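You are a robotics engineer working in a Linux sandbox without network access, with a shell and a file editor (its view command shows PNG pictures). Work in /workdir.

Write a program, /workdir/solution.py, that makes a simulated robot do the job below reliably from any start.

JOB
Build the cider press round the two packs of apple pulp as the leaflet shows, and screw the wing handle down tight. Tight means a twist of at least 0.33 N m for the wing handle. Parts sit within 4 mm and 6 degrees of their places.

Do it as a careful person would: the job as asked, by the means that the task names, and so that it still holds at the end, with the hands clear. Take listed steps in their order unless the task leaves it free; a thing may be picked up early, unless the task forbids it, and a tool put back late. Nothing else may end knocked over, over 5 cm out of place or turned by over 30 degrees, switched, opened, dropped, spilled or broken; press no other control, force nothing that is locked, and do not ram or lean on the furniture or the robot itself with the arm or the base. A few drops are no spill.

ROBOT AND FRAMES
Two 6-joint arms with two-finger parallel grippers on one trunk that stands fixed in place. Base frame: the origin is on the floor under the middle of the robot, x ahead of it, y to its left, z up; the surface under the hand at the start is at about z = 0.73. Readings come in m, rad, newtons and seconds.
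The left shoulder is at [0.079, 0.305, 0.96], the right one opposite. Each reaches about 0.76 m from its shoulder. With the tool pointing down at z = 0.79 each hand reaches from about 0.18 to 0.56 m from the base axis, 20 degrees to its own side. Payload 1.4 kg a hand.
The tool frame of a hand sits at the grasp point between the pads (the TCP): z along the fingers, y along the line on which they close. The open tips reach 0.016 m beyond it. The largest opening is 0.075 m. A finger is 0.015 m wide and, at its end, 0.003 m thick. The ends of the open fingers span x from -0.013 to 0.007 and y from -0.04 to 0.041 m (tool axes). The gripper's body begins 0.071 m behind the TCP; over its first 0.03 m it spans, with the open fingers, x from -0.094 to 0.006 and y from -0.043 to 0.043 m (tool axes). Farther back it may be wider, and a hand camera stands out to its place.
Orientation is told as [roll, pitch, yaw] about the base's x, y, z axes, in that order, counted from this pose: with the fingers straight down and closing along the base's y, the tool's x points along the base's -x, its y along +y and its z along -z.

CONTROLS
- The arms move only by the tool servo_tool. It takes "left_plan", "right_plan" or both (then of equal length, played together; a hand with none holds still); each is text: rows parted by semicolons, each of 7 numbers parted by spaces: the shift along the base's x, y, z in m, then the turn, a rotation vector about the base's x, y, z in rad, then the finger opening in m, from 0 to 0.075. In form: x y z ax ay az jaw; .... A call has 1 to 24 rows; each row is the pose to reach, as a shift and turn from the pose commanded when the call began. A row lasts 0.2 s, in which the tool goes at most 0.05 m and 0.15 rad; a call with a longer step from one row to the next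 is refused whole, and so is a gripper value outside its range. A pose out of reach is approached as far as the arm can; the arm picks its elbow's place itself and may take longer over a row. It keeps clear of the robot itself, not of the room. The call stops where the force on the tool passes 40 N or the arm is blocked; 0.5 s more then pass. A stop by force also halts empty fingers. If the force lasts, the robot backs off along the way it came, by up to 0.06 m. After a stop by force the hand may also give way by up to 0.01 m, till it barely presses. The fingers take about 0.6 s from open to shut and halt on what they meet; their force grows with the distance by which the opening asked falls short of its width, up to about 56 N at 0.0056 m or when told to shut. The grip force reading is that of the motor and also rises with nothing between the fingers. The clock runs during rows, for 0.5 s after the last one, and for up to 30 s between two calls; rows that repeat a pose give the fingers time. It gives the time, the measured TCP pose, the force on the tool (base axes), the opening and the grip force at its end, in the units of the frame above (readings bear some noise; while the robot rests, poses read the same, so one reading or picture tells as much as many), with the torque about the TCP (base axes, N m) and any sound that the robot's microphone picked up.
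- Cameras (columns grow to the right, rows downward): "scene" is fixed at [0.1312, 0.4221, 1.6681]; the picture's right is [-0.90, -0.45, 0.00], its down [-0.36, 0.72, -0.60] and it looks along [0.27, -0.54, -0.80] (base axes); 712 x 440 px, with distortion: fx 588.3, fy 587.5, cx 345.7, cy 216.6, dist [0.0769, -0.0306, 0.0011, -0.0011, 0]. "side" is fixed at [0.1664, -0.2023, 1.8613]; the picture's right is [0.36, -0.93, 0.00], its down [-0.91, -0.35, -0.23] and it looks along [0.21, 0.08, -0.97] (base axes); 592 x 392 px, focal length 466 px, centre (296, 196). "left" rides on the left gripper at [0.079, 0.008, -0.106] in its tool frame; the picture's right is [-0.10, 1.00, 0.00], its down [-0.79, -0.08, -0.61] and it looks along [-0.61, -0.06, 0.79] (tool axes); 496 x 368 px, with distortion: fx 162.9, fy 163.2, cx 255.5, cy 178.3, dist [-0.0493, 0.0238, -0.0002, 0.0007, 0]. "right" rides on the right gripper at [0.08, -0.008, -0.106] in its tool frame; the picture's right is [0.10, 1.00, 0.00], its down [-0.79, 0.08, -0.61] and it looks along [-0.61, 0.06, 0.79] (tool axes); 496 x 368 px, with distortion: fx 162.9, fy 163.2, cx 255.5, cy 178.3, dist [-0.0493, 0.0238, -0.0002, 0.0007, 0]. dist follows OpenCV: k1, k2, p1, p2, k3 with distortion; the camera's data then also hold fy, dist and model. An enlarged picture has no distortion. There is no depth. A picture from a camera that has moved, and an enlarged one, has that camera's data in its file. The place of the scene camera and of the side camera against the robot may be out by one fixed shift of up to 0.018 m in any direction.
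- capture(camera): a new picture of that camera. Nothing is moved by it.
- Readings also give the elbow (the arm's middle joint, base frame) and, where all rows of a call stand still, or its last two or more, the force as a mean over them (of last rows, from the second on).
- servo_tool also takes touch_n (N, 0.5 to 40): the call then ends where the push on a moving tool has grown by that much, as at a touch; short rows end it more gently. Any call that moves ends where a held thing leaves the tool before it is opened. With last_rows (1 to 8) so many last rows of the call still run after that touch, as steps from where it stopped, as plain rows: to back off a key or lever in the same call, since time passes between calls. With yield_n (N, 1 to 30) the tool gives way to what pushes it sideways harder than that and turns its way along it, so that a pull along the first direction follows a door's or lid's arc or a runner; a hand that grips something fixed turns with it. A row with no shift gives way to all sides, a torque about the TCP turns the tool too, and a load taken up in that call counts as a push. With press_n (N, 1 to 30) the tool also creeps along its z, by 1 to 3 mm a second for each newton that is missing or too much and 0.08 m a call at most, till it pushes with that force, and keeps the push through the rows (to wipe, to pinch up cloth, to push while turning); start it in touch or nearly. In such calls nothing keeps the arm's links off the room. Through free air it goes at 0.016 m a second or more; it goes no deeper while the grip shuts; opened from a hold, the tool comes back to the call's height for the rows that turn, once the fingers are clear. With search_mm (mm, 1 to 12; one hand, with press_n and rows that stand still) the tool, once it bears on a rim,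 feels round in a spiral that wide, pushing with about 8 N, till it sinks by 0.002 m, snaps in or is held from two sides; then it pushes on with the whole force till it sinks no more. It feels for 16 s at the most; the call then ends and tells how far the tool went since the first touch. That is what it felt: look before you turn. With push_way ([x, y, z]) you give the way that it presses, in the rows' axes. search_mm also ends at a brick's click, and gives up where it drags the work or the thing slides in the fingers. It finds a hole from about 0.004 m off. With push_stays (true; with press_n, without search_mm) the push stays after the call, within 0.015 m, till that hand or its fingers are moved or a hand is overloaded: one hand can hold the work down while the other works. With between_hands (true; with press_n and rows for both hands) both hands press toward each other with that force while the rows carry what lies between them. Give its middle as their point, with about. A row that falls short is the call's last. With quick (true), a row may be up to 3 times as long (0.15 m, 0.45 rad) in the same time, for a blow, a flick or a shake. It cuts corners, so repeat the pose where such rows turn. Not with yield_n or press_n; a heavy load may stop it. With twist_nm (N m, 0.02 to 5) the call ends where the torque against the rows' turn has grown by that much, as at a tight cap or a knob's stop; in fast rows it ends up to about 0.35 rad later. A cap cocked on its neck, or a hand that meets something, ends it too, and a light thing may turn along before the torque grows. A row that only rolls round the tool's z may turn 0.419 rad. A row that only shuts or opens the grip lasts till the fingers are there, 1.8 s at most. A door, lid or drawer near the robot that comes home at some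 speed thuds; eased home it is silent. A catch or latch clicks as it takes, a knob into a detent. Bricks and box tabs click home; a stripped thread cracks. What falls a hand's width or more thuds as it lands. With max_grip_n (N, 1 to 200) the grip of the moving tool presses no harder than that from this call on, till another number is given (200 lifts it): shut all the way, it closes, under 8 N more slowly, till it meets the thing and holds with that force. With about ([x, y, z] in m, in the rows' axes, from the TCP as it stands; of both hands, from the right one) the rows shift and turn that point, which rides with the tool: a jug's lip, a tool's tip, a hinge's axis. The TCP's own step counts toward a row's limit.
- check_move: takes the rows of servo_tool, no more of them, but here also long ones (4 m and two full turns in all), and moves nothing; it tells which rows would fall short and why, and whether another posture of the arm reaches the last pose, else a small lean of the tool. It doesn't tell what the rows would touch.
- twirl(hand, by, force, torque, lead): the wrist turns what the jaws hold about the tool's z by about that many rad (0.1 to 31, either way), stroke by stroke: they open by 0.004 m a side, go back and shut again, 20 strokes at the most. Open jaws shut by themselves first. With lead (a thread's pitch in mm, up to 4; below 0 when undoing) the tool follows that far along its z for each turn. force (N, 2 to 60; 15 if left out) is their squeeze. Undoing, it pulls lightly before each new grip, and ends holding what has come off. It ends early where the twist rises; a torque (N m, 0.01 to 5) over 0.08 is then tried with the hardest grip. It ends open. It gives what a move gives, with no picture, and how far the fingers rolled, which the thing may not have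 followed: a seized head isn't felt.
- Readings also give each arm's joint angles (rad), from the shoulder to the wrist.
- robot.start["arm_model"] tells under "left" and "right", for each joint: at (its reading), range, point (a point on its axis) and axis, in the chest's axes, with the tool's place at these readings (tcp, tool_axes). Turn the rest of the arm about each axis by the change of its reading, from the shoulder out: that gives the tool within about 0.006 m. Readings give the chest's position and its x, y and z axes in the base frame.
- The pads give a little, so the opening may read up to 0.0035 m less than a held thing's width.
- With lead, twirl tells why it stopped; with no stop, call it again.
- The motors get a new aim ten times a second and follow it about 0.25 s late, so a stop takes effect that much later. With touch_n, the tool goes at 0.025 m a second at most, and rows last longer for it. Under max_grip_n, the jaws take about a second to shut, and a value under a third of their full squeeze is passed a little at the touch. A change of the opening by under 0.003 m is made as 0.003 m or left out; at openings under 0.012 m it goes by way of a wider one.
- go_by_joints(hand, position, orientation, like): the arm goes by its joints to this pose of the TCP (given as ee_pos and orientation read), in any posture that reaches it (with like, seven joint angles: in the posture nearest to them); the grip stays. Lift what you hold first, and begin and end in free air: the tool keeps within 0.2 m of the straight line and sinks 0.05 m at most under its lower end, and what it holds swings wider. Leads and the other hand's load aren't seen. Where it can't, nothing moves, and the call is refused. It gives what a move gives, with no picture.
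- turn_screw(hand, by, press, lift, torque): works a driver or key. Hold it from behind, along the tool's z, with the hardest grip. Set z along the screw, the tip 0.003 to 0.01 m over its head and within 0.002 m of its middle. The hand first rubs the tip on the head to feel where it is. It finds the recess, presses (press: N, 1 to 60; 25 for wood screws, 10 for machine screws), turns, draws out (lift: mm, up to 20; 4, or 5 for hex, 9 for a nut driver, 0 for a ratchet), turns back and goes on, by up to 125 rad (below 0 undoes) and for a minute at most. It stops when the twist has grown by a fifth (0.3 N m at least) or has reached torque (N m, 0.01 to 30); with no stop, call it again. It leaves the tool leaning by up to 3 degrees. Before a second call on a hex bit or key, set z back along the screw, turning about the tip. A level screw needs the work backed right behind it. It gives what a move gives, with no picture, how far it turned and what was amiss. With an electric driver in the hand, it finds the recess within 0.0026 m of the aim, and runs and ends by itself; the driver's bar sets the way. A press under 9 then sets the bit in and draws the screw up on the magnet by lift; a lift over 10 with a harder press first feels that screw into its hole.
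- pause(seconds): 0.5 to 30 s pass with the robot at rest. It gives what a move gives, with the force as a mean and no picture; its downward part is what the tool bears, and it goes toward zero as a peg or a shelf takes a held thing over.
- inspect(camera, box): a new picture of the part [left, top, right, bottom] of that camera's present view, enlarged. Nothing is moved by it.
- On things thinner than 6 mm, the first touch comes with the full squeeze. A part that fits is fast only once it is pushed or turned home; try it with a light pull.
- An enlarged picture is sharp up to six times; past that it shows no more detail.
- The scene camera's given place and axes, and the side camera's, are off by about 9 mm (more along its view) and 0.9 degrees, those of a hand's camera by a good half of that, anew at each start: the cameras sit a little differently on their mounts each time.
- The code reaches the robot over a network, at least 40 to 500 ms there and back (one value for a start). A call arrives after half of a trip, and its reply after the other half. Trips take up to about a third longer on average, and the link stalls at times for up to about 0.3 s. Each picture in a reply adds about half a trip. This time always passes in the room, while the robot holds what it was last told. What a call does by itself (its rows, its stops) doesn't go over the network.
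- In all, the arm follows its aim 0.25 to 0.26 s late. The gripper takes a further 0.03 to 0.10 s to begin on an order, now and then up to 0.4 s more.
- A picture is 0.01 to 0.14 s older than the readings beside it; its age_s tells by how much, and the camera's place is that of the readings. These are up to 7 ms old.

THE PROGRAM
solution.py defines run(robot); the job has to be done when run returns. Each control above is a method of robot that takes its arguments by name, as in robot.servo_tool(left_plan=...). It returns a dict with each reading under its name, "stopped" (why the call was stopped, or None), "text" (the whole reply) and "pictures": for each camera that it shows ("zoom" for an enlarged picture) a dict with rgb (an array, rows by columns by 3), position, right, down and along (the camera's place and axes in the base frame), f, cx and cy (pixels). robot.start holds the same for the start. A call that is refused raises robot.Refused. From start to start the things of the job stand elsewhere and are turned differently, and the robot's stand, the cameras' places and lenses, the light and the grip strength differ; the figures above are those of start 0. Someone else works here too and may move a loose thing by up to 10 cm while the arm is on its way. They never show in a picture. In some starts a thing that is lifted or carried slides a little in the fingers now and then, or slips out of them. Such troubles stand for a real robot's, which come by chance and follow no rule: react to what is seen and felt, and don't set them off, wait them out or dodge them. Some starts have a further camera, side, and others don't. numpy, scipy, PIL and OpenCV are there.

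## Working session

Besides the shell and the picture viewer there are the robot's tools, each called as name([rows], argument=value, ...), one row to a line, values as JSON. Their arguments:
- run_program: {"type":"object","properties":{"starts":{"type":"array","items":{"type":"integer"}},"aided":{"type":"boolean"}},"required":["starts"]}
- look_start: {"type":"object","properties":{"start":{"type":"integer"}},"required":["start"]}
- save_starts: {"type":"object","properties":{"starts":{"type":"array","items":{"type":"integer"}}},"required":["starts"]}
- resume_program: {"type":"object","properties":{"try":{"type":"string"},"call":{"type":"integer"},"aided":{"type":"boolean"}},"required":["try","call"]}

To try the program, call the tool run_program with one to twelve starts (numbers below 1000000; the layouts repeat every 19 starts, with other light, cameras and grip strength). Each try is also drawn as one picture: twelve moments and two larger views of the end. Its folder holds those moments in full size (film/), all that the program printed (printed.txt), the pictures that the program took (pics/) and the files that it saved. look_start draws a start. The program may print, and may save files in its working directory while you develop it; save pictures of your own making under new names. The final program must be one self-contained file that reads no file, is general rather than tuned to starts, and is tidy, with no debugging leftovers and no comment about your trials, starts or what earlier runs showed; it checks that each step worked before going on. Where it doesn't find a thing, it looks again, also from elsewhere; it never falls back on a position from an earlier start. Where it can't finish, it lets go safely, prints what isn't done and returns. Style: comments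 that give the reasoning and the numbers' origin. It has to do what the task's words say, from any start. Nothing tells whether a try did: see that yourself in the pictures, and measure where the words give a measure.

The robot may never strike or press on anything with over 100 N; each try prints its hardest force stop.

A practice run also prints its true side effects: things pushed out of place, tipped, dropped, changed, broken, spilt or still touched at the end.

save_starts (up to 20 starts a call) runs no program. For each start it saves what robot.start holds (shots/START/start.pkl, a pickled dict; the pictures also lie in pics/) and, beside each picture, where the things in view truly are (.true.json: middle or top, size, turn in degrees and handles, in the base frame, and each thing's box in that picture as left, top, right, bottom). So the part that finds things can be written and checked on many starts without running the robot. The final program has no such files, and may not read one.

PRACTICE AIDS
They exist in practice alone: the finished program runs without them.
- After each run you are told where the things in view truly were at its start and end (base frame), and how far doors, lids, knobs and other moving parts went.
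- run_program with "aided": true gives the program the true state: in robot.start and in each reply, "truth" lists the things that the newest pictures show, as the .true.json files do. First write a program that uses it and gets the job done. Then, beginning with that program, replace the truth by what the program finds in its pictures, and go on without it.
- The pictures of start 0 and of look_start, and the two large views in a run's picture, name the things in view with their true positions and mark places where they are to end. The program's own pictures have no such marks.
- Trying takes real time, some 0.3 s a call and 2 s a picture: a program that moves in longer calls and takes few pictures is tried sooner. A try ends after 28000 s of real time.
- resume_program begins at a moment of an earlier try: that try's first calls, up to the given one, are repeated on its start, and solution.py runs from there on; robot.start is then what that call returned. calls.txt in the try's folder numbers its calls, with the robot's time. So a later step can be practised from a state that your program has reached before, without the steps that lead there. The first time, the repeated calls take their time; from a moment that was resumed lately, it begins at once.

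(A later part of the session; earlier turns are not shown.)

```bash
cd /workdir && cat src/m_work.py src/n_wing.py src/z_job.py
```

```text
# ------------------------------------------------------------------ handling
WEIGHTS = {"pack": 2.7, "stave": 0.4, "hoop": 2.0, "plate": 0.5, "block": 0.6, "collar": 0.5, "wing": 1.0}    # N


def support(fits):
    """The share of good ones among the fits; one that saw little of the thing counts less."""
    return np.average([0] + [fit.good for fit in fits], weights=[0.1] + [min(fit.stretches, 20) for fit in fits])


class Worker:
    """Takes, carries and seats parts."""

    def __init__(self, cell, scout):
        self.cell, self.scout, self.width = cell, scout, 0.0

    def shows(self, thing, base, point, enough, wider=False):
        """Measure a thing against `base`; returns whether it shows where it should, or with `wider` near there."""
        if (there := support(self.cell.measure(thing, base, point, enough)) > 0.45) or not wider:
            return there
        thing.loosen(spread6(6, 8), pose(None, thing.middle))
        pts = thing.middle + 1.4 * (apply(thing.T, thing.shape.points) - thing.middle)
        with self.cell.all_views(pts, [base] * isinstance(base, Thing)) as shots:
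            return support(self.cell.reconcile(thing, shots)) > 0.55

    def make_room(self, arm, postures, pts):
        """Have the other arm out of the way of an arm's postures, with its camera on the points."""
        cell, other = self.cell, self.cell.other(arm)
        shun = [(shape, T) for shape, poses in arm.bodies(postures, np.full(len(postures), 0.075)) for T in poses]
        frames = other.stand @ links(other.hand, other.q[None])
        if (other.room(other.q[None], 0.075, shun, 0.03)[0] < 0.03 or shadow(cell, frames, pts)[0] > 0.2
                or sight(cell.cameras[other.hand], frames, pts)[0].min() == 0):
            park(cell, other, pts, shun)

    def set_fingers(self, arm, opening):
        """Change the opening, first drawing the hand away if the fingers would sweep over something."""
        if abs(arm.opening - opening) < 0.002:
            return
        sweep = np.linspace(arm.opening, opening, 4)
        for back, up in ((0, 0), (0, 0.03), (0.03, 0.03), (0, 0.06), (0.05, 0.06), (0.08, 0.1)):
            T = shifted(arm.T, [-back, 0, up])
            q, reserve = arm.solve(T)
            if reserve > 0.02 and arm.room(np.tile(q, (4, 1)), sweep, self.cell.obstacles(arm), 0.006).min() >= 0.006:
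                if up:
                    travel(self.cell, arm, T)
                break
        arm.fingers(opening)

    def holds(self, arm):
        # The pads give by up to 3.5 mm, and packs are lumpy.
        return max(self.width - 0.008, 0.3 * self.width) < arm.opening < self.width + 0.005

    def grasp(self, call):
        """Close the fingers on a part."""
        arm, thing, grip = call.arm, call.station.thing, call.grip
        thing.relabel(call.turn)
        self.set_fingers(arm, call.opening)
        travel(self.cell, arm, shifted(thing.T @ grip, call.off))
        for share, within in ((0.45, 0.002), (0, 0.0012)):
            thing.loosen(spread6([1.5, 1.5, 0.3], [0.3, 0.3, 1.5]), pose(None, thing.middle))
            if not self.shows(thing, arm, grip[:3, 3], within):
                raise Trouble(f"the {thing.name} is not where it was")
            arm.settle(shifted(thing.T @ grip, share * call.off), within)
        self.width = call.width
        arm.fingers(0)
        if not self.holds(arm):
            arm.fingers(call.opening)
            arm.line(shifted(arm.T, call.off))
            raise Trouble(f"the fingers have missed the {thing.name}")

    def take(self, call):
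        cell, arm, thing, grip = self.cell, call.arm, call.station.thing, call.grip
        self.grasp(call)
        # Closing, the pads have centred the part and turned it flat against them.
        thing.attach(arm)
        thing.loosen(spread6([1, 4, 1], [4, 2, 4]), arm.T)
        A, rough = adjoint(inv(grip)), 1 + 1000 * thing.kind.rough
        firm = 1 / spread6([4, 0.4 * rough, 4], [0.6 * rough, 6, 0.6 * rough]) ** 2
        cell.belief.fuse(thing, arm, inv(grip), A.T @ np.diag(firm) @ A)
        arm.held, arm.load = thing, (WEIGHTS[thing.name], apply(thing.local, thing.shape.middle))
        arm.line(shifted(arm.T, call.station.lift), 0.008)

    def in_hand(self, call, base, enough):
        """Measure the held part against `base`; returns the call as it suits the way the part now sits."""
        arm, thing = call.arm, call.arm.held
        # It may have slid between the pads, or turned about the line on which they close.
        thing.loosen(spread6([1.5, 0.1, 1.5], [0.3, 2, 0.3]), arm.T)
        if not (self.holds(arm) and self.shows(thing, base, thing.shape.middle * [1, 1, 0], enough, wider=True)):
            raise Trouble(f"the {thing.name} is not in the fingers as it was")
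        shift, turn = gap(inv(thing.local), call.grip)
        if norm(shift) > 0.003 or norm(turn) > 3 * DEG:
            call = call.station.as_held(arm)
        if call is None:
            raise Trouble(f"the {thing.name} has shifted too far in the fingers")
        return call

    def carry(self, call):
        """Bring the held part over its place."""
        call = self.in_hand(call, call.arm, 0.002)
        travel(self.cell, call.arm, call.tool(call.station.lift))
        return self.in_hand(call, call.station.base, 0.001)

    def lower(self, call, height):
        """Lower the held part to `height` over its place, shaking it a little if it catches; returns if it got there."""
        arm = call.arm
        for radius in (0, 0, 0.0015, 0.003):
            if call.height() < height + 0.002:
                return True
            # The joints' friction holds the hand back by some millimetres, so it is asked to go deeper each time.
            aim = arm.aim_for(call.tool(height * UP)) if call.height() > height + 0.008 else shifted(arm.aim, -0.003 * UP)
            circle = [shifted(aim, radius * rz(a)[:, 0]) for a in np.arange(9) * math.pi / 4] if radius else []
            arm.move([*circle, aim], 0.004)
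        return call.height() < height + 0.002

    def put(self, call):
        """Set the held part down in its place, and let go."""
        arm, thing, seat = call.arm, call.arm.held, call.station.seat
        foot, entry = thing.shape.middle * [1, 1, 0], seat.entry if seat else 0.0
        for _ in range(4):
            arm.settle(call.tool((entry + 0.006) * UP), 0.0012, apply(thing.local, foot))
            call = self.in_hand(call, call.station.base, 0.0005)
            arm.settle(call.tool((entry + 0.004) * UP), 0.0007, apply(thing.local, foot))
            if self.lower(call, max(entry - 0.007, call.drop - 0.001)) and self.lower(call, call.drop - 0.001):
                if seat and seat.name == "wing":
                    self.start_thread(call)
                return self.let_go(call)
            arm.line(call.tool((entry + 0.008) * UP), 0.008)
        raise Trouble(f"the {thing.name} won't go home")

    def start_thread(self, call):
        """Press the held wing handle on the spindle, and turn it by up to a quarter so that the thread takes."""
        arm, hub = call.arm, apply(call.arm.held.local, [0, 0, 0])
        stroke = screwed(arm.T, self.cell.pan.T[:3, 3], np.arange(0, 91, 5) * DEG)
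        q, reserve = arm.solve(stroke)
        free = (reserve > STRETCH) & (arm.room(q, call.opening, self.cell.obstacles(arm), 0.004) > 0.002)
        stroke = stroke[:1 + np.cumprod(free[1:]).sum()]
        for tools in (stroke[:1], stroke):
            arm.move([arm.aim_for(T, -5 * UP, hub) for T in tools], 0.012)
        arm.move([arm.aim_for(arm.T)], 0.004)
        call.off = 0.04 * UP

    def let_go(self, call):
        arm, thing = call.arm, call.arm.held
        # Relieved of the weight, the arm would spring up.
        before = arm.aim_for(arm.T)
        arm.load = 0.0, np.zeros(3)
        arm.move([arm.aim_for(arm.T) @ inv(before) @ arm.aim], 0.008)
        fall = call.height()
        arm.release()
        thing.local = shifted(thing.T, -fall * UP)
        thing.loosen(spread6(1.5, 1.5))
        arm.fingers(call.opening)
        arm.retrim()
        arm.line(shifted(arm.T, call.off), 0.01)

    def seated(self, thing, seat):
        """Whether a part is within the 4 mm and 6 degrees that the job allows, less what the cameras may be out."""
        pan = self.cell.pan
        # The pan stands loose, and may have been nudged.
        pan.loosen(spread6([0.3, 0.3, 0], [0, 0, 0.15]))
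        if not self.shows(thing, pan, thing.shape.middle, 0.0007, wider=True):
            raise Trouble(f"the {thing.name} is not where it was put")
        place = pan.T @ seat.local
        if seat.name in ("collar", "wing"):
            turn = tilt_of(thing.T)
        else:
            turn = min(norm(gap(place @ T, thing.T)[1]) for T in thing.kind.turns)
        return norm(thing.middle - apply(place, thing.shape.middle)) < 0.0038 and turn < 5 * DEG

    def set_down(self, arm):
        """Get rid of the held part at a free place: upright if the grip allows, else just as it is held."""
        cell, thing = self.cell, arm.held
        for up in (None, thing.T[2, :3]):
            calls = [station.as_held(arm) for station in rests(cell, thing, cell.obstacles(), up)]
            for call in sorted(filter(None, calls), key=lambda call: call.cost)[:3]:
                with contextlib.suppress(Trouble):
                    if arm.held and self.holds(arm):
                        travel(cell, arm, call.tool(call.station.lift))
                        arm.settle(call.tool((call.drop + 0.008) * UP), 0.002)
                        self.lower(call, call.drop - 0.001)
                        self.let_go(call)
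            if not (arm.held and self.holds(arm)):
                return
        raise Trouble(f"no free place to set the {thing.name} down")

    def withdraw(self, arm):
        """Raise the hand over all that may stand on the table."""
        up = max(0.04, TABLE_Z + 0.16 - arm.T[2, 3])
        for back in (0, 0.04, 0.08, 0.12):
            with contextlib.suppress(Trouble):
                return travel(self.cell, arm, shifted(arm.T, [-back, 0, up]))

    def recover(self, arm, thing):
        """After a mishap, empty the hand, draw it away and find out where the part is; returns the part."""
        cell = self.cell
        if arm.held and self.holds(arm):
            self.set_down(arm)
        arm.release()
        self.withdraw(arm)
        thing.loosen(spread6(1.5, 1.5))
        if self.shows(thing, cell.pan, thing.shape.middle, 0.002):
            return thing
        # It may be anywhere within 10 cm and more, so the hands keep over that ground.
        spot = np.r_[thing.middle[:2], TABLE_Z]
        cell.forget(thing)
        cell.fixtures.append((box_shape(-0.14, 0.14, -0.14, 0.14, 0, 0.12, step=0.1), pose(None, spot)))
        try:
            return self.scout.find([thing.name], spot)[0]
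        finally:
            del cell.fixtures[-1]

    def fill(self, seat):
        """Bring a part to a seat, by as many legs and tries as it takes; returns the part."""
        cell = self.cell
        things = [t for t in cell.things if t.name == seat.name and not t.fitted]
        for _ in range(8):
            first, second = plan(cell, things, seat)
            arm, thing = first.arm, first.station.thing
            try:
                ends = [first.postures(), second.postures()]
                self.make_room(arm, np.vstack([*ends, np.linspace(ends[0][1], ends[1][1], 6)]), apply(second.T, thing.shape.corners))
                self.take(first)
                self.put(self.carry(second))
                if second.station.seat and self.seated(thing, seat):
                    thing.fitted = True
                    thing.attach(cell.pan)
                    return thing
            except Trouble:
                thing.kind.mistrust(first.grip)
                thing = self.recover(arm, thing)
            things = [thing]
        raise Trouble(f"a {seat.name} could not be fitted")


# ----------------------------------------------------------- the wing handle
class Handle:
    """Screws the wing handle down, once its thread has taken.

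    No arm can stand upright over the spindle to spin it. So the shut fingers push a wing
    round like a crank till it bears on the collar, and a grip on the hub then tightens it.
    """

    TIP = np.array([-0.005, 0, 0.001])    # the place on the shut fingers that bears on a wing's upper edge
    RADII = np.array([0.036, 0.030])    # of its round, along the fingers' width and across; between hub and wing tip
    DRAG, LIMIT = 2.7, 6.0    # N on a wing: what the free thread takes, and what shows that the handle bears
    TWIST = 0.6    # N m; the job asks for 0.33, and the joints' friction may feign 0.2

    def __init__(self, worker, wing):
        self.worker, self.cell, self.wing = worker, worker.cell, wing
        self.under = [t for t in self.cell.things if t.name in ("block", "collar")]

    def gap(self):
        return self.wing.T[2, 3] - max(apply(t.T, t.shape.corners)[:, 2].max() for t in self.under)

    def locate(self):
        """Measure the handle's height and turn, which the fingers may not have left as they felt it."""
        cell, wing = self.cell, self.wing
        pts = patch(wing.T[:3, 3] - 0.04 * UP, 0.05, 0.05, 0.075)
        for _ in range(3):
            shots = [shot for camera in cell.cameras.values() if (shot := cell.shoot(camera, pts))]
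            for shot, thing in itertools.product(shots, [cell.pan, *self.under]):
                cell.track(shot, thing)
            local = pose(rz(yaw_of(wing.local)), wing.local[2, 3] * UP)
            wing.reset(cell.pan, local, spread6([0.5, 0.5, 1.5], [0.7, 0.7, 10]))
            cell.choose_turn(wing, shots, range(0, 180, 30))
            fits = [cell.track(shot, wing) for shot in shots]
            for shot in shots:
                cell.belief.retire(shot)
            if any(fit and fit.good for fit in fits):
                return
            arm = cell.arms["left" if wing.T[1, 3] > 0 else "right"]
            vantage(cell, arm, pts, self.worker.scout.before[arm])
        raise Trouble("the wing handle is not to be seen on the spindle")

    def round_of(self, way, tilt, angles, z):
        """Tool poses with TIP at `angles` round the spindle; the fingers lean by `tilt` toward the azimuth `way`."""
        R, angles = rz(way) @ ry(-tilt) @ TOOL_DOWN, np.asarray(angles)
        radii = np.hypot(self.RADII[0] * np.cos(angles - way), self.RADII[1] * np.sin(angles - way))
        tips = np.c_[radii * np.cos(angles), radii * np.sin(angles), np.broadcast_to(z, len(angles))]
        return shifted(pose(R, [*self.cell.pan.T[:2, 3], 0] - R @ self.TIP), tips)

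    def choose_round(self, z):
        """The arm, azimuth and lean for cranking. The fingers are a wedge that stands evenly at a lean of 16 degrees."""
        cell, choices = self.cell, []
        for arm, aside, tilt in itertools.product(cell.arms.values(), (0, -20, 20), range(16, 50, 4)):
            out = self.wing.T[:3, 3] - arm.foot[:3, 3]
            way = math.atan2(out[1], out[0]) + aside * DEG
            tools = self.round_of(way, tilt * DEG, np.arange(8) * math.pi / 4, z)
            q, reserve = arm.solve(np.vstack([tools, shifted(tools, 0.03 * UP)]))
            if reserve.min() > 0.1 and arm.room(q, 0, cell.obstacles(skip=[self.wing]), 0.005).min() > 0.002:
                choices.append((tilt + 0.1 * abs(aside) + 150 * max(0, 0.35 - reserve.min()), arm, way, tilt * DEG, q))
        if not choices:
            raise Trouble("no arm reaches round the spindle")
        return min(choices, key=lambda choice: choice[0])[1:]

    def crank(self, most):
        """Push a wing round by up to `most` rad; returns whether it has come to a stop."""
        cell, wing, axis = self.cell, self.wing, self.cell.pan.T[:3, 3]
        level, left = wing.T[2, 3] + WING_H - 0.004, self.gap() / PITCH * 2 * math.pi
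        arm, way, tilt, postures = self.choose_round(level)
        self.worker.make_room(arm, postures, apply(wing.T, wing.shape.corners))
        self.worker.set_fingers(arm, 0)
        # The fingers go in 55 degrees behind a wing, and touch it at about 22.
        start = angle = yaw_of(wing.T) + 112 * DEG
        entry, touch = self.round_of(way, tilt, [start + 33 * DEG, start], level)
        travel(cell, arm, shifted(entry, 0.03 * UP))
        arm.settle(entry, 0.002)
        arm.line(touch, 0.008)
        arm.trim, force = np.zeros(6), self.DRAG
        while start - angle < most and force < self.LIMIT:
            # Short steps where the collar may be near, as a stopped wing builds up 1 N for each 10 degrees.
            near_end = start - angle > left - 3
            angles = angle - np.arange(1, 3 if near_end else 7) * 12.5 * DEG
            tools = self.round_of(way, tilt, angles, level - PITCH * (start - angles) / (2 * math.pi))
            # The push is put into the aims, and some of it downward, or the fingers would ride up and over.
            pushes = [force * (rz(a) @ [0, -1, -0.4]) for a in angles]
            arm.move([arm.aim_for(T, push, self.TIP) for T, push in zip(tools, pushes)], 0.012)
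            tip, wanted = apply(arm.T, self.TIP) - axis, apply(tools[-1], self.TIP) - axis
            lag = wrap(math.atan2(tip[1], tip[0]) - angles[-1])
            # The arm gives 5 to 10 mm a newton; half of that is made up at a time, so that it doesn't hunt.
            angle, force = angles[-1] + lag, max(1.0, force + 60 * lag * norm(wanted[:2]))
            self.note(arm, start - angle, lag, force, tip, wanted)
            if tip[2] > wanted[2] + 0.008 or abs(norm(tip[:2]) - norm(wanted[:2])) > 0.012:
                force = 0.0
                break
        arm.line(self.round_of(way, tilt, [angle + 15 * DEG], apply(arm.T, self.TIP)[2])[0], 0.008)
        arm.line(shifted(arm.T, 0.04 * UP))
        wing.local = screwed(wing.local, np.zeros(3), [start - angle])[0]
        return force >= self.LIMIT

    def note(self, *a):
        pass

    def tighten(self):
        """Take the hub and twist it by up to a quarter turn; returns whether it has stood the full twist."""
        cell, wing, axis = self.cell, self.wing, self.cell.pan.T[:3, 3]
        station, calls = Thread(wing, wing, np.eye(4), cell.obstacles(skip=[wing]), np.zeros(3)), []
        for arm in cell.arms.values():
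            station.examine(arm)
            # Only a grip on the hub twists without pushing the press aside.
            costs = np.where(wing.kind.widths > 0.02, station.costs(arm) + wing.kind.costs, np.inf)
            calls += [(costs.min(), Call(station, arm, costs.argmin()))] if np.isfinite(costs.min()) else []
        if not calls:
            raise Trouble("no grip reaches the wing handle's hub")
        call = min(calls, key=lambda one: one[0])[1]
        arm = call.arm
        self.worker.make_room(arm, call.postures(), apply(wing.T, wing.shape.corners))
        self.worker.grasp(call)
        start, angle, asked, tight = arm.T, 0.0, 0.3, False
        for _ in range(40):
            tools = screwed(start, axis, [angle, angle + 5 * DEG])
            q, reserve = arm.solve(tools)
            if tight or angle > 90 * DEG or reserve.min() < 0.1 or arm.room(q, call.opening, cell.obstacles(arm, [wing]), 0.003).min() < 0.001:
                break
            # The aim leads the hand by no more than the joints give under that twist, so the twist can't overshoot.
            arm.move([arm.aim_for(tools[0], twist=-asked * UP)], 0.01)
            advance = -gap(start, arm.T)[1][2] - angle
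            angle += advance
            felt = (arm.torque + np.cross(arm.T[:3, 3] - axis, arm.force))[2]
            self.note(arm, angle, asked, felt)
            tight = felt > self.TWIST and advance < 1 * DEG
            asked = min(asked + 0.15 * (felt < self.TWIST), 2 * self.TWIST if advance < 1 * DEG else 1.3 * self.TWIST)
        arm.move([arm.aim_for(arm.T)], 0.01)
        wing.local = screwed(wing.local, np.zeros(3), [angle])[0]
        arm.fingers(call.opening)
        arm.retrim()
        arm.line(shifted(arm.T, 0.04 * UP), 0.01)
        return tight

    def screw_down(self):
        stopped = False
        for _ in range(12):
            self.locate()
            if stopped and self.gap() < 0.0015:
                if self.tighten():
                    return self.locate()
            else:
                stopped = self.crank(min(self.gap() / PITCH + 0.6, 2.2) * 2 * math.pi)
        raise Trouble("the wing handle won't come tight")


# ------------------------------------------------------------------- the job
def stand_clear(worker):
    """Set down whatever a hand still holds, and take both hands away from the press."""
    cell = worker.cell
    for arm in cell.arms.values():
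        with contextlib.suppress(Trouble, cell.robot.Refused):
            if arm.held and worker.holds(arm):
                worker.set_down(arm)
            arm.release()
            if cell.pan:
                park(cell, arm, patch(cell.pan.T[:3, 3], 0.1, 0.1, 0.2))


def run(robot):
    cell = Cell(robot)
    worker = Worker(cell, Scout(cell))
    steps = leaflet_steps()
    try:
        worker.scout.set_out()
        while steps:
            seats = stave_order(cell, steps[0]) if steps[0][0].name == "stave" else steps[0]
            for seat in seats:
                part = worker.fill(seat)
            if part.name == "wing":
                Handle(worker, part).screw_down()
            del steps[0]
        print("The press is built and the wing handle is tight.")
    except (Trouble, robot.Refused) as trouble:
        print(f"Stopped, as {trouble}. Not done: " + ", ".join(seats[0].name for seats in steps))
    stand_clear(worker)
```

```bash
cd /workdir && cat src/k_find.py
```

```text
# ------------------------------------------------------------ finding things
def level_grid(low, high, step):
    """Points [row, column, 2] of a level plane; rows run along x and columns along y."""
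    return np.stack(np.meshgrid(*(np.arange(a, b, step) for a, b in zip(low, high)), indexing="ij"), -1)


def patch(middle, half_x, half_y, height):
    """Points all through a box that stands on `middle`."""
    steps = np.linspace(-1, 1, 4)
    return np.array(list(itertools.product(half_x * steps, half_y * steps, (0, height)))) + middle


def laid_flat(shot, image, grid, z):
    """What `image` (of the shot's size) shows at each point of a level plane, and where that is in view."""
    pts = apply(inv(shot.T), np.dstack([grid, np.full(grid.shape[:2], z)]))
    px = shot.view.project(pts)
    seen = shot.view.inside(px) & (pts[..., 2] > 0.05)
    return cv2.remap(image, px.astype(np.float32), None, cv2.INTER_LINEAR, borderMode=cv2.BORDER_REPLICATE), seen


def redness(rgb):
    """1 for the red paint, 0 for oak and all else."""
    c = rgb.astype(np.float32)
    return np.clip(((c[..., 0] - c[..., 1:].max(-1)) / (c[..., 0] + 20) - 0.42) / 0.12, 0, 1)


def red_at(shot, pts):
    column, row = np.round(shot.view.project(apply(inv(shot.T), pts))).astype(int).T
    return redness(shot.view.rgb[np.clip(row, 0, shot.view.height - 1), np.clip(column, 0, shot.view.width - 1)]).mean()


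def near(shots, T):
    """The shots that have the place T in view, the finest first."""
    places = {shot: apply(inv(shot.T), T[:3, 3]) for shot in shots}
    shots = [shot for shot, p in places.items() if p[2] > 0.02 and shot.view.inside(shot.view.project(p), -40)]
    return sorted(shots, key=lambda shot: norm(places[shot]) / shot.view.focal[0])


def resting(shape, up):
    """The pose of a shape on level ground at the origin, with its own direction `up` pointing up."""
    up = unit(up)
    R = rot(unit(np.cross(up, UP) + [1e-9, 0, 0]) * math.acos(up[2]))
    pts = shape.points @ R.T
    return pose(R, -np.r_[(R @ shape.middle)[:2], pts[:, 2].min()])


class Relief:
    """The level edges on which several shots agree, layer by layer over a piece of the table.

    An edge that lies in a layer falls on the same line from every camera; all others are scattered.
    """

    STEP, LAYER = 0.0025, 0.003

    def __init__(self, cell, shots, low, high):
        self.shots, self.grid, self.layers = shots, level_grid(low, high, self.STEP), {}
        self.images = []
        for shot in shots:
            view = shot.view
            px = level_grid((4, 4), (view.height, view.width), 8)[..., ::-1]
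            hidden = cell.hidden(shot, apply(shot.T, 1.5 * view.rays(px))).reshape(px.shape[:2])
            free = cv2.resize(cv2.erode(np.float32(~hidden), None), (view.width, view.height))
            self.images.append(np.dstack([view.colour, free]))

    def layer(self, k):
        if k not in self.layers:
            total, count = 0, 1.0
            for shot, image in zip(self.shots, self.images):
                flat, seen = laid_flat(shot, image, self.grid, TABLE_Z + k * self.LAYER)
                seen = np.float32(seen) * flat[..., 3]
                total, count = total + edge_field(flat[..., :3].copy()) * seen[..., None], count + seen
            self.layers[k] = cv2.split(cv2.GaussianBlur(total / count[..., None], (0, 0), 0.7))
        return self.layers[k]

    def search(self, shape, rests, span, count, front):
        """Scores and poses of the best `count` places beyond x = `front` for a shape in any of `rests`, turned by up to `span`."""
        best, poses = np.full(self.grid.shape[:2], -1, np.float32), []
        which = np.zeros(best.shape, int)
        for rest in rests:
            eye = apply(inv(rest), [0, 0, 50])
            points, tangents, _, sharp = shape.outline(eye)
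            ranges = np.linalg.norm(sharp - eye, axis=1)
            shown = shape.depth(eye, (sharp - eye) / ranges[:, None], 0.0006) > ranges - 0.0012
            points, tangents = apply(rest, points), tangents @ rest[:3, :3].T
            pick = np.nonzero(shown & (np.abs(tangents[:, 2]) < 0.6))[0]
            pick = pick[np.linspace(0, len(pick) - 1, min(len(pick), 90)).astype(int)]
            points, angles = points[pick], np.arctan2(tangents[pick, 1], tangents[pick, 0])
            layers = [self.layer(round((z - TABLE_Z) / self.LAYER)) for z in points[:, 2]]
            for yaw in np.linspace(0, span, math.ceil(span * np.linalg.norm(points[:, :2], axis=1).max() / 0.005), False):
                score = np.zeros_like(best)
                for (i, j), angle, layer in zip(np.round(points @ rz(-yaw)[:, :2] / self.STEP).astype(int), angles, layers):
                    here = np.s_[max(-i, 0):len(best) - max(i, 0), max(-j, 0):best.shape[1] - max(j, 0)]
                    there = np.s_[max(i, 0):len(best) - max(-i, 0), max(j, 0):best.shape[1] - max(-j, 0)]
                    score[here] += math.cos(2 * (angle + yaw)) * layer[0][there] - math.sin(2 * (angle + yaw)) * layer[1][there]
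                score /= len(points)
                which[score > best] = len(poses)
                best = np.maximum(best, score)
                poses.append(pose(rz(yaw)) @ rest)
        best[self.grid[..., 0] < front] = -1
        found = []
        for _ in range(count):
            at = np.unravel_index(best.argmax(), best.shape)
            found.append((float(best[at]), shifted(poses[which[at]], [*self.grid[at], 0])))
            best[np.linalg.norm(self.grid - self.grid[at], axis=2) < 0.012] = -1
        return found


# How each kind may lie: its direction that points up, and the turn (degrees) after which it looks the same.
# A part that was set down on a board's edge leans by about 20 degrees, or has fallen over.
RESTS = {"board": [(UP, 180)], "full rack": [(UP, 360)], "hoop": [(UP, 180)],
         "plate": [(UP, 360), ((1, 0, 0), 360), ((0.5, 0, -1), 360)],
         "block": [(UP, 180), ((0, 1, 0), 180)], "stave": [(UP, 180), ((1, 0, 0), 180)],
         "collar": [(UP, 1), ((0.4, 0, 1), 360)],
         "pack": [(UP, 360), ((1, 0, 0), 180), ((-1, 0, 0), 180)],
         "wing": [(UP, 180), ((0.4, 0, 1), 360), ((0, 0.3, 1), 360), (-UP, 180)] + [((1, y, 0), 360) for y in (-0.2, 0, 0.2)]}
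LOOKALIKES = {"hoop": range(12, 180, 12), "pack": [90]}    # turns that only a close fit tells apart
PLACES = level_grid((0.15, -0.7), (0.95, 0.7), 0.005)
WING_CORE = [[0, -0.035, 0.022], [0, -0.012, 0.02], [0, 0.012, 0.02], [0, 0.035, 0.022]]
GROUNDS = ["full rack", "board"]
PARTS = ["pack", "pack", "hoop", "plate", "plate", "block", "collar", "wing"]


def allowance(thing, shots):
    """What to add to a candidate's score, for its kind and the way it lies."""
    up = thing.T[2, 2]
    if thing.name == "wing":
        return 0.3 * np.mean([red_at(shot, apply(thing.T, WING_CORE)) for shot in near(shots, thing.T)[:4]]) - 0.15 - 0.08 * (up < -0.5)
    # Standing staves hide each other, any two long edges pass for a lying one, and packs are lumpy.
    return {"full rack": 0.08, "stave": 0.14 if up > 0.5 else -0.08, "pack": 0.04}.get(thing.name, 0)


class Scout:
    """Finds the pan and the parts, and finds them again when they have been moved."""

    def __init__(self, cell):
        self.cell = cell
        self.before = {arm: [] for arm in cell.arms.values()}

    def red_disc(self, shot):
        """For each point of PLACES, how much a shot shows a red disc of the pan's size there."""
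        r = np.linalg.norm(level_grid((-0.17, -0.17), (0.171, 0.171), 0.005), axis=2)
        disc, ring = r < 0.095, (r > 0.135) & (r < 0.17)
        red, seen = laid_flat(shot, redness(shot.view.rgb), PLACES, TABLE_Z + 0.04)
        return cv2.filter2D(red * seen, -1, np.float32(disc / disc.sum() - ring / ring.sum()))

    def bearing(self, shot, pan):
        """Take in the direction in which a shot shows the red disc, which is true to about 8 mm; returns if it did."""
        score = self.red_disc(shot) * (np.linalg.norm(PLACES - pan.T[:2, 3], axis=2) < 0.12)
        if score.max() > 0.55:
            peak = np.r_[PLACES.reshape(-1, 2)[score.argmax()], TABLE_Z]
            ray = unit(peak - shot.T[:3, 3]) @ pan.T[:3, :3]
            info = block_diag(np.eye(3) - np.outer(ray, ray), np.zeros((3, 3))) / 0.008 ** 2
            self.cell.belief.fuse(pan, shot, inv(shot.T) @ pose(pan.T[:3, :3], peak), info)
        self.cell.belief.retire(shot)
        return score.max() > 0.55

    def find_pan(self):
        """The pan is the red disc on which the cameras agree; its spout and rib tell its turn."""
        cell = self.cell
        shots = [cell.shoot(camera) for camera in cell.cameras.values()]
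        spot = PLACES.reshape(-1, 2)[cv2.GaussianBlur(sum(map(self.red_disc, shots)), (0, 0), 4).argmax()]
        pan = cell.add("pan", None, pose(None, [*spot, TABLE_Z]), spread6([40, 40, 0.5], [0.05, 0.05, 6]))
        cameras = [cell.cameras[shot.name] for shot in shots if self.bearing(shot, pan)]
        shots = [cell.shoot(camera, 1.15 * pan.shape.points + pan.T[:3, 3]) for camera in cameras]
        # The slots repeat every 45 degrees.
        for turns in ((-15, 0, 15), range(0, 360, 45)):
            cell.choose_turn(pan, shots, turns)
        fits = [cell.track(shot, pan) for shot in shots]
        for shot in shots:
            cell.belief.retire(shot)
        if any(fit and fit.good for fit in fits):
            cell.pan = pan
        else:
            cell.forget(pan)
        return cell.pan is not None

    def set_out(self):
        """Calibrate arms and cameras, and find the pan, the boards and all the parts."""
        cell = self.cell
        # Till the things are known, the hands keep over the height of the tallest: first the spindle, then the staves.
        cell.fixtures.append((box_shape(0.25, 1.0, -0.9, 0.9, TABLE_Z, TABLE_Z + 0.21, step=0.1), np.eye(4)))
        middle = patch([0.5, 0, TABLE_Z], 0.12, 0.25, 0.05)
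        for arm in cell.arms.values():
            park(cell, arm, middle)
            cell.find_fingers(arm)
        tries = 0
        while not self.find_pan():
            if (tries := tries + 1) > 2:
                raise Trouble("the pan is not to be seen")
            for arm in cell.arms.values():
                vantage(cell, arm, middle, self.before[arm])
        cell.fixtures[-1] = box_shape(0.25, 1.0, -0.9, 0.9, TABLE_Z, TABLE_Z + 0.125, step=0.1), np.eye(4)
        place = pose(None, cell.pan.T[:3, 3] + [0.15, 0, 0])
        leaflet = cell.add("leaflet", None, place, spread6([20, 20, 1], [0.2, 1.5, 4]))
        for camera in cell.cameras.values():
            if camera.parent is None:
                cell.look(camera, [leaflet])
        rack = next(t for t in self.find(GROUNDS + PARTS) if t.name == "full rack")
        del cell.fixtures[-1]
        # The staves are easier to find together; each is looked at before it is taken.
        rack.kind = cell.kinds["rack"]
        for place in RACK_PLACES:
            cell.add("stave", rack, pose(None, place), spread6([0.8, 2, 0.3], [0.5, 1, 1.5])).attach(None)

    def views(self, arm, pts, count):
        """Shots of the points from new places of a hand's camera, and from the fixed cameras while nothing hides them."""
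        cell, shots, own = self.cell, [], self.cell.cameras[arm.hand]
        fixed = [camera for camera in cell.cameras.values() if camera.parent is None]
        for k in range(count + 1):
            if k < count:
                vantage(cell, arm, pts, self.before[arm])
                # The pan is a mark for where the camera is.
                if all(fit.good for fit in cell.look(own, [cell.pan]).values()):
                    shots.append(cell.shoot(own, pts))
            elif fixed:
                park(cell, arm, pts)
            for camera in list(fixed):
                if k == count or cell.hidden(camera, pts).mean() < 0.04:
                    shots.append(cell.shoot(camera, pts))
                    fixed.remove(camera)
        return [shot for shot in shots if shot]

    def survey(self):
        """Shots of the table on both sides of the pan."""
        cell, shots, middle = self.cell, [], self.cell.pan.T[:3, 3]
        for hand, arm in cell.arms.items():
            camera, pts = cell.cameras[hand], patch(middle, 0.15, 0.15, 0.15)
            # Two postures round the pan calibrate the arm roughly; at first its camera may be out by 0.1 rad.
            for _ in range(2):
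                vantage(cell, arm, pts, self.before[arm])
                if len(self.before[arm]) == 1:
                    self.bearing(cell.shoot(camera), cell.pan)
                cell.look(camera, [cell.pan])
            side = patch(middle + [-0.04, 0.32 * SIDE[hand], 0], 0.22, 0.19, 0.08)
            shots += self.views(arm, side, 4)
            park(cell, arm, pts)
        return shots

    def find(self, wanted, spot=None):
        """Find things of the wanted kinds, round `spot` or anywhere, looking from ever new places; returns them."""
        cell, shots, found, wanted, visited = self.cell, [], [], list(wanted), []
        low, high = (None, None) if spot is None else (spot[:2] - 0.2, spot[:2] + 0.2)
        for attempt, enough in enumerate((0.72, 0.72, 0.7, 0.68, 0.66, 0.64)):
            if spot is None:
                low, high = (0.15, cell.pan.T[1, 3] - 0.6), cell.pan.T[:2, 3] + [0.25, 0.65]
                shots += self.survey()
            else:
                arm, half = cell.arms["left" if spot[1] > 0 else "right"], 0.08 if attempt else 0.15
                shots += self.views(arm, patch([*spot[:2], TABLE_Z], half, half, 0.1), 2)
                visited.append(spot)
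            doubts = []
            for group in ([name for name in wanted if (name in GROUNDS) == first] for first in (True, False)):
                if group:
                    things, spots = self.identify(shots, group, low, high, enough)
                    found, doubts = found + things, doubts + spots
                    for thing in things:
                        wanted.remove(thing.name)
            if not wanted:
                break
            fresh = [p for p in doubts if all(norm(p - old) > 0.04 for old in visited)]
            spot = fresh[0] if fresh and attempt != 2 else None
        for shot in shots:
            cell.belief.retire(shot)
        if wanted:
            raise Trouble("not to be seen: " + ", ".join(wanted))
        return found

    def examine(self, name, T, shots):
        """Add a thing at about the pose T and fit it to the shots; returns it and how well its edges show."""
        cell = self.cell
        thing = cell.add(name, None, T, np.zeros(6))
        lean = 0.1 if name in GROUNDS else 0.25 / thing.shape.radius
        thing.loosen(spread6([3, 3, min(3, 5 * lean)], [lean, lean, 5]), pose(None, apply(T, thing.shape.middle)))
        fits = [fit for shot in near(shots, T) if (fit := cell.track(shot, thing))]
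        return thing, sum(fit.quality * fit.stretches for fit in fits) / (10 + sum(fit.stretches for fit in fits))

    def overlaps(self, name, T, depth):
        """Whether a thing at T would lie in the pan, or reach into a thing that is known."""
        shape = self.cell.kinds[name].shape
        return norm((apply(T, shape.middle) - self.cell.pan.T[:3, 3])[:2]) < 0.12 or any(clearance(shape, T, t.shape, t.T, 0.001)[0] < -depth
                   or (t.name == name and norm(apply(T, shape.middle) - apply(t.T, shape.middle)) < 0.4 * shape.radius)
                   for t in self.cell.things)

    def identify(self, shots, wanted, low, high, enough):
        """Add those of the `wanted` kinds that the shots show between two corners with a score of `enough`.

        The right kind in the right place scores 0.7 to 1, wood grain and shadows under 0.65. Each
        thing found sharpens what is known of the cameras, so the search is repeated for the rest.
        Returns the things, and the places of the best candidates that fell short.
        """
        cell, relief, tries, found, doubts = self.cell, Relief(self.cell, shots, low, high), [], [], []
        for name in dict.fromkeys(wanted):
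            shape, count, hits = cell.kinds[name].shape, wanted.count(name), []
            for up, span in RESTS[name]:
                rests = [shifted(resting(shape, up), [0, 0, TABLE_Z + z]) for z in (0, BOARD)[:2 - (name in GROUNDS)]]
                best = relief.search(shape, rests, span * DEG, count + 25, cell.front())
                best = list(itertools.islice((hit for hit in best if not self.overlaps(name, hit[1], 0.011)), count + 3))
                hits += best + [(score, turned(T, a * DEG * UP, apply(T, shape.middle)))
                                for score, T in best[:count] for a in LOOKALIKES.get(name, ())]
            for score, T in hits:
                with cell.belief.trial():
                    thing, quality = self.examine(name, T, shots)
                    tries.append((score + quality + allowance(thing, shots), name, thing.T))
                    cell.things.remove(thing)
        wanted = list(wanted)
        for score, name, T in sorted(tries, key=lambda one: -one[0]):
            if name in wanted and not self.overlaps(name, T, 0.006):
                if score >= enough:
                    found.append(self.examine(name, T, shots)[0])
                    wanted.remove(name)
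                else:
                    doubts.append(apply(T, cell.kinds[name].shape.middle))
        if found and wanted:
            more, doubts = self.identify(shots, wanted, low, high, enough)
            found += more
        return found, doubts
```

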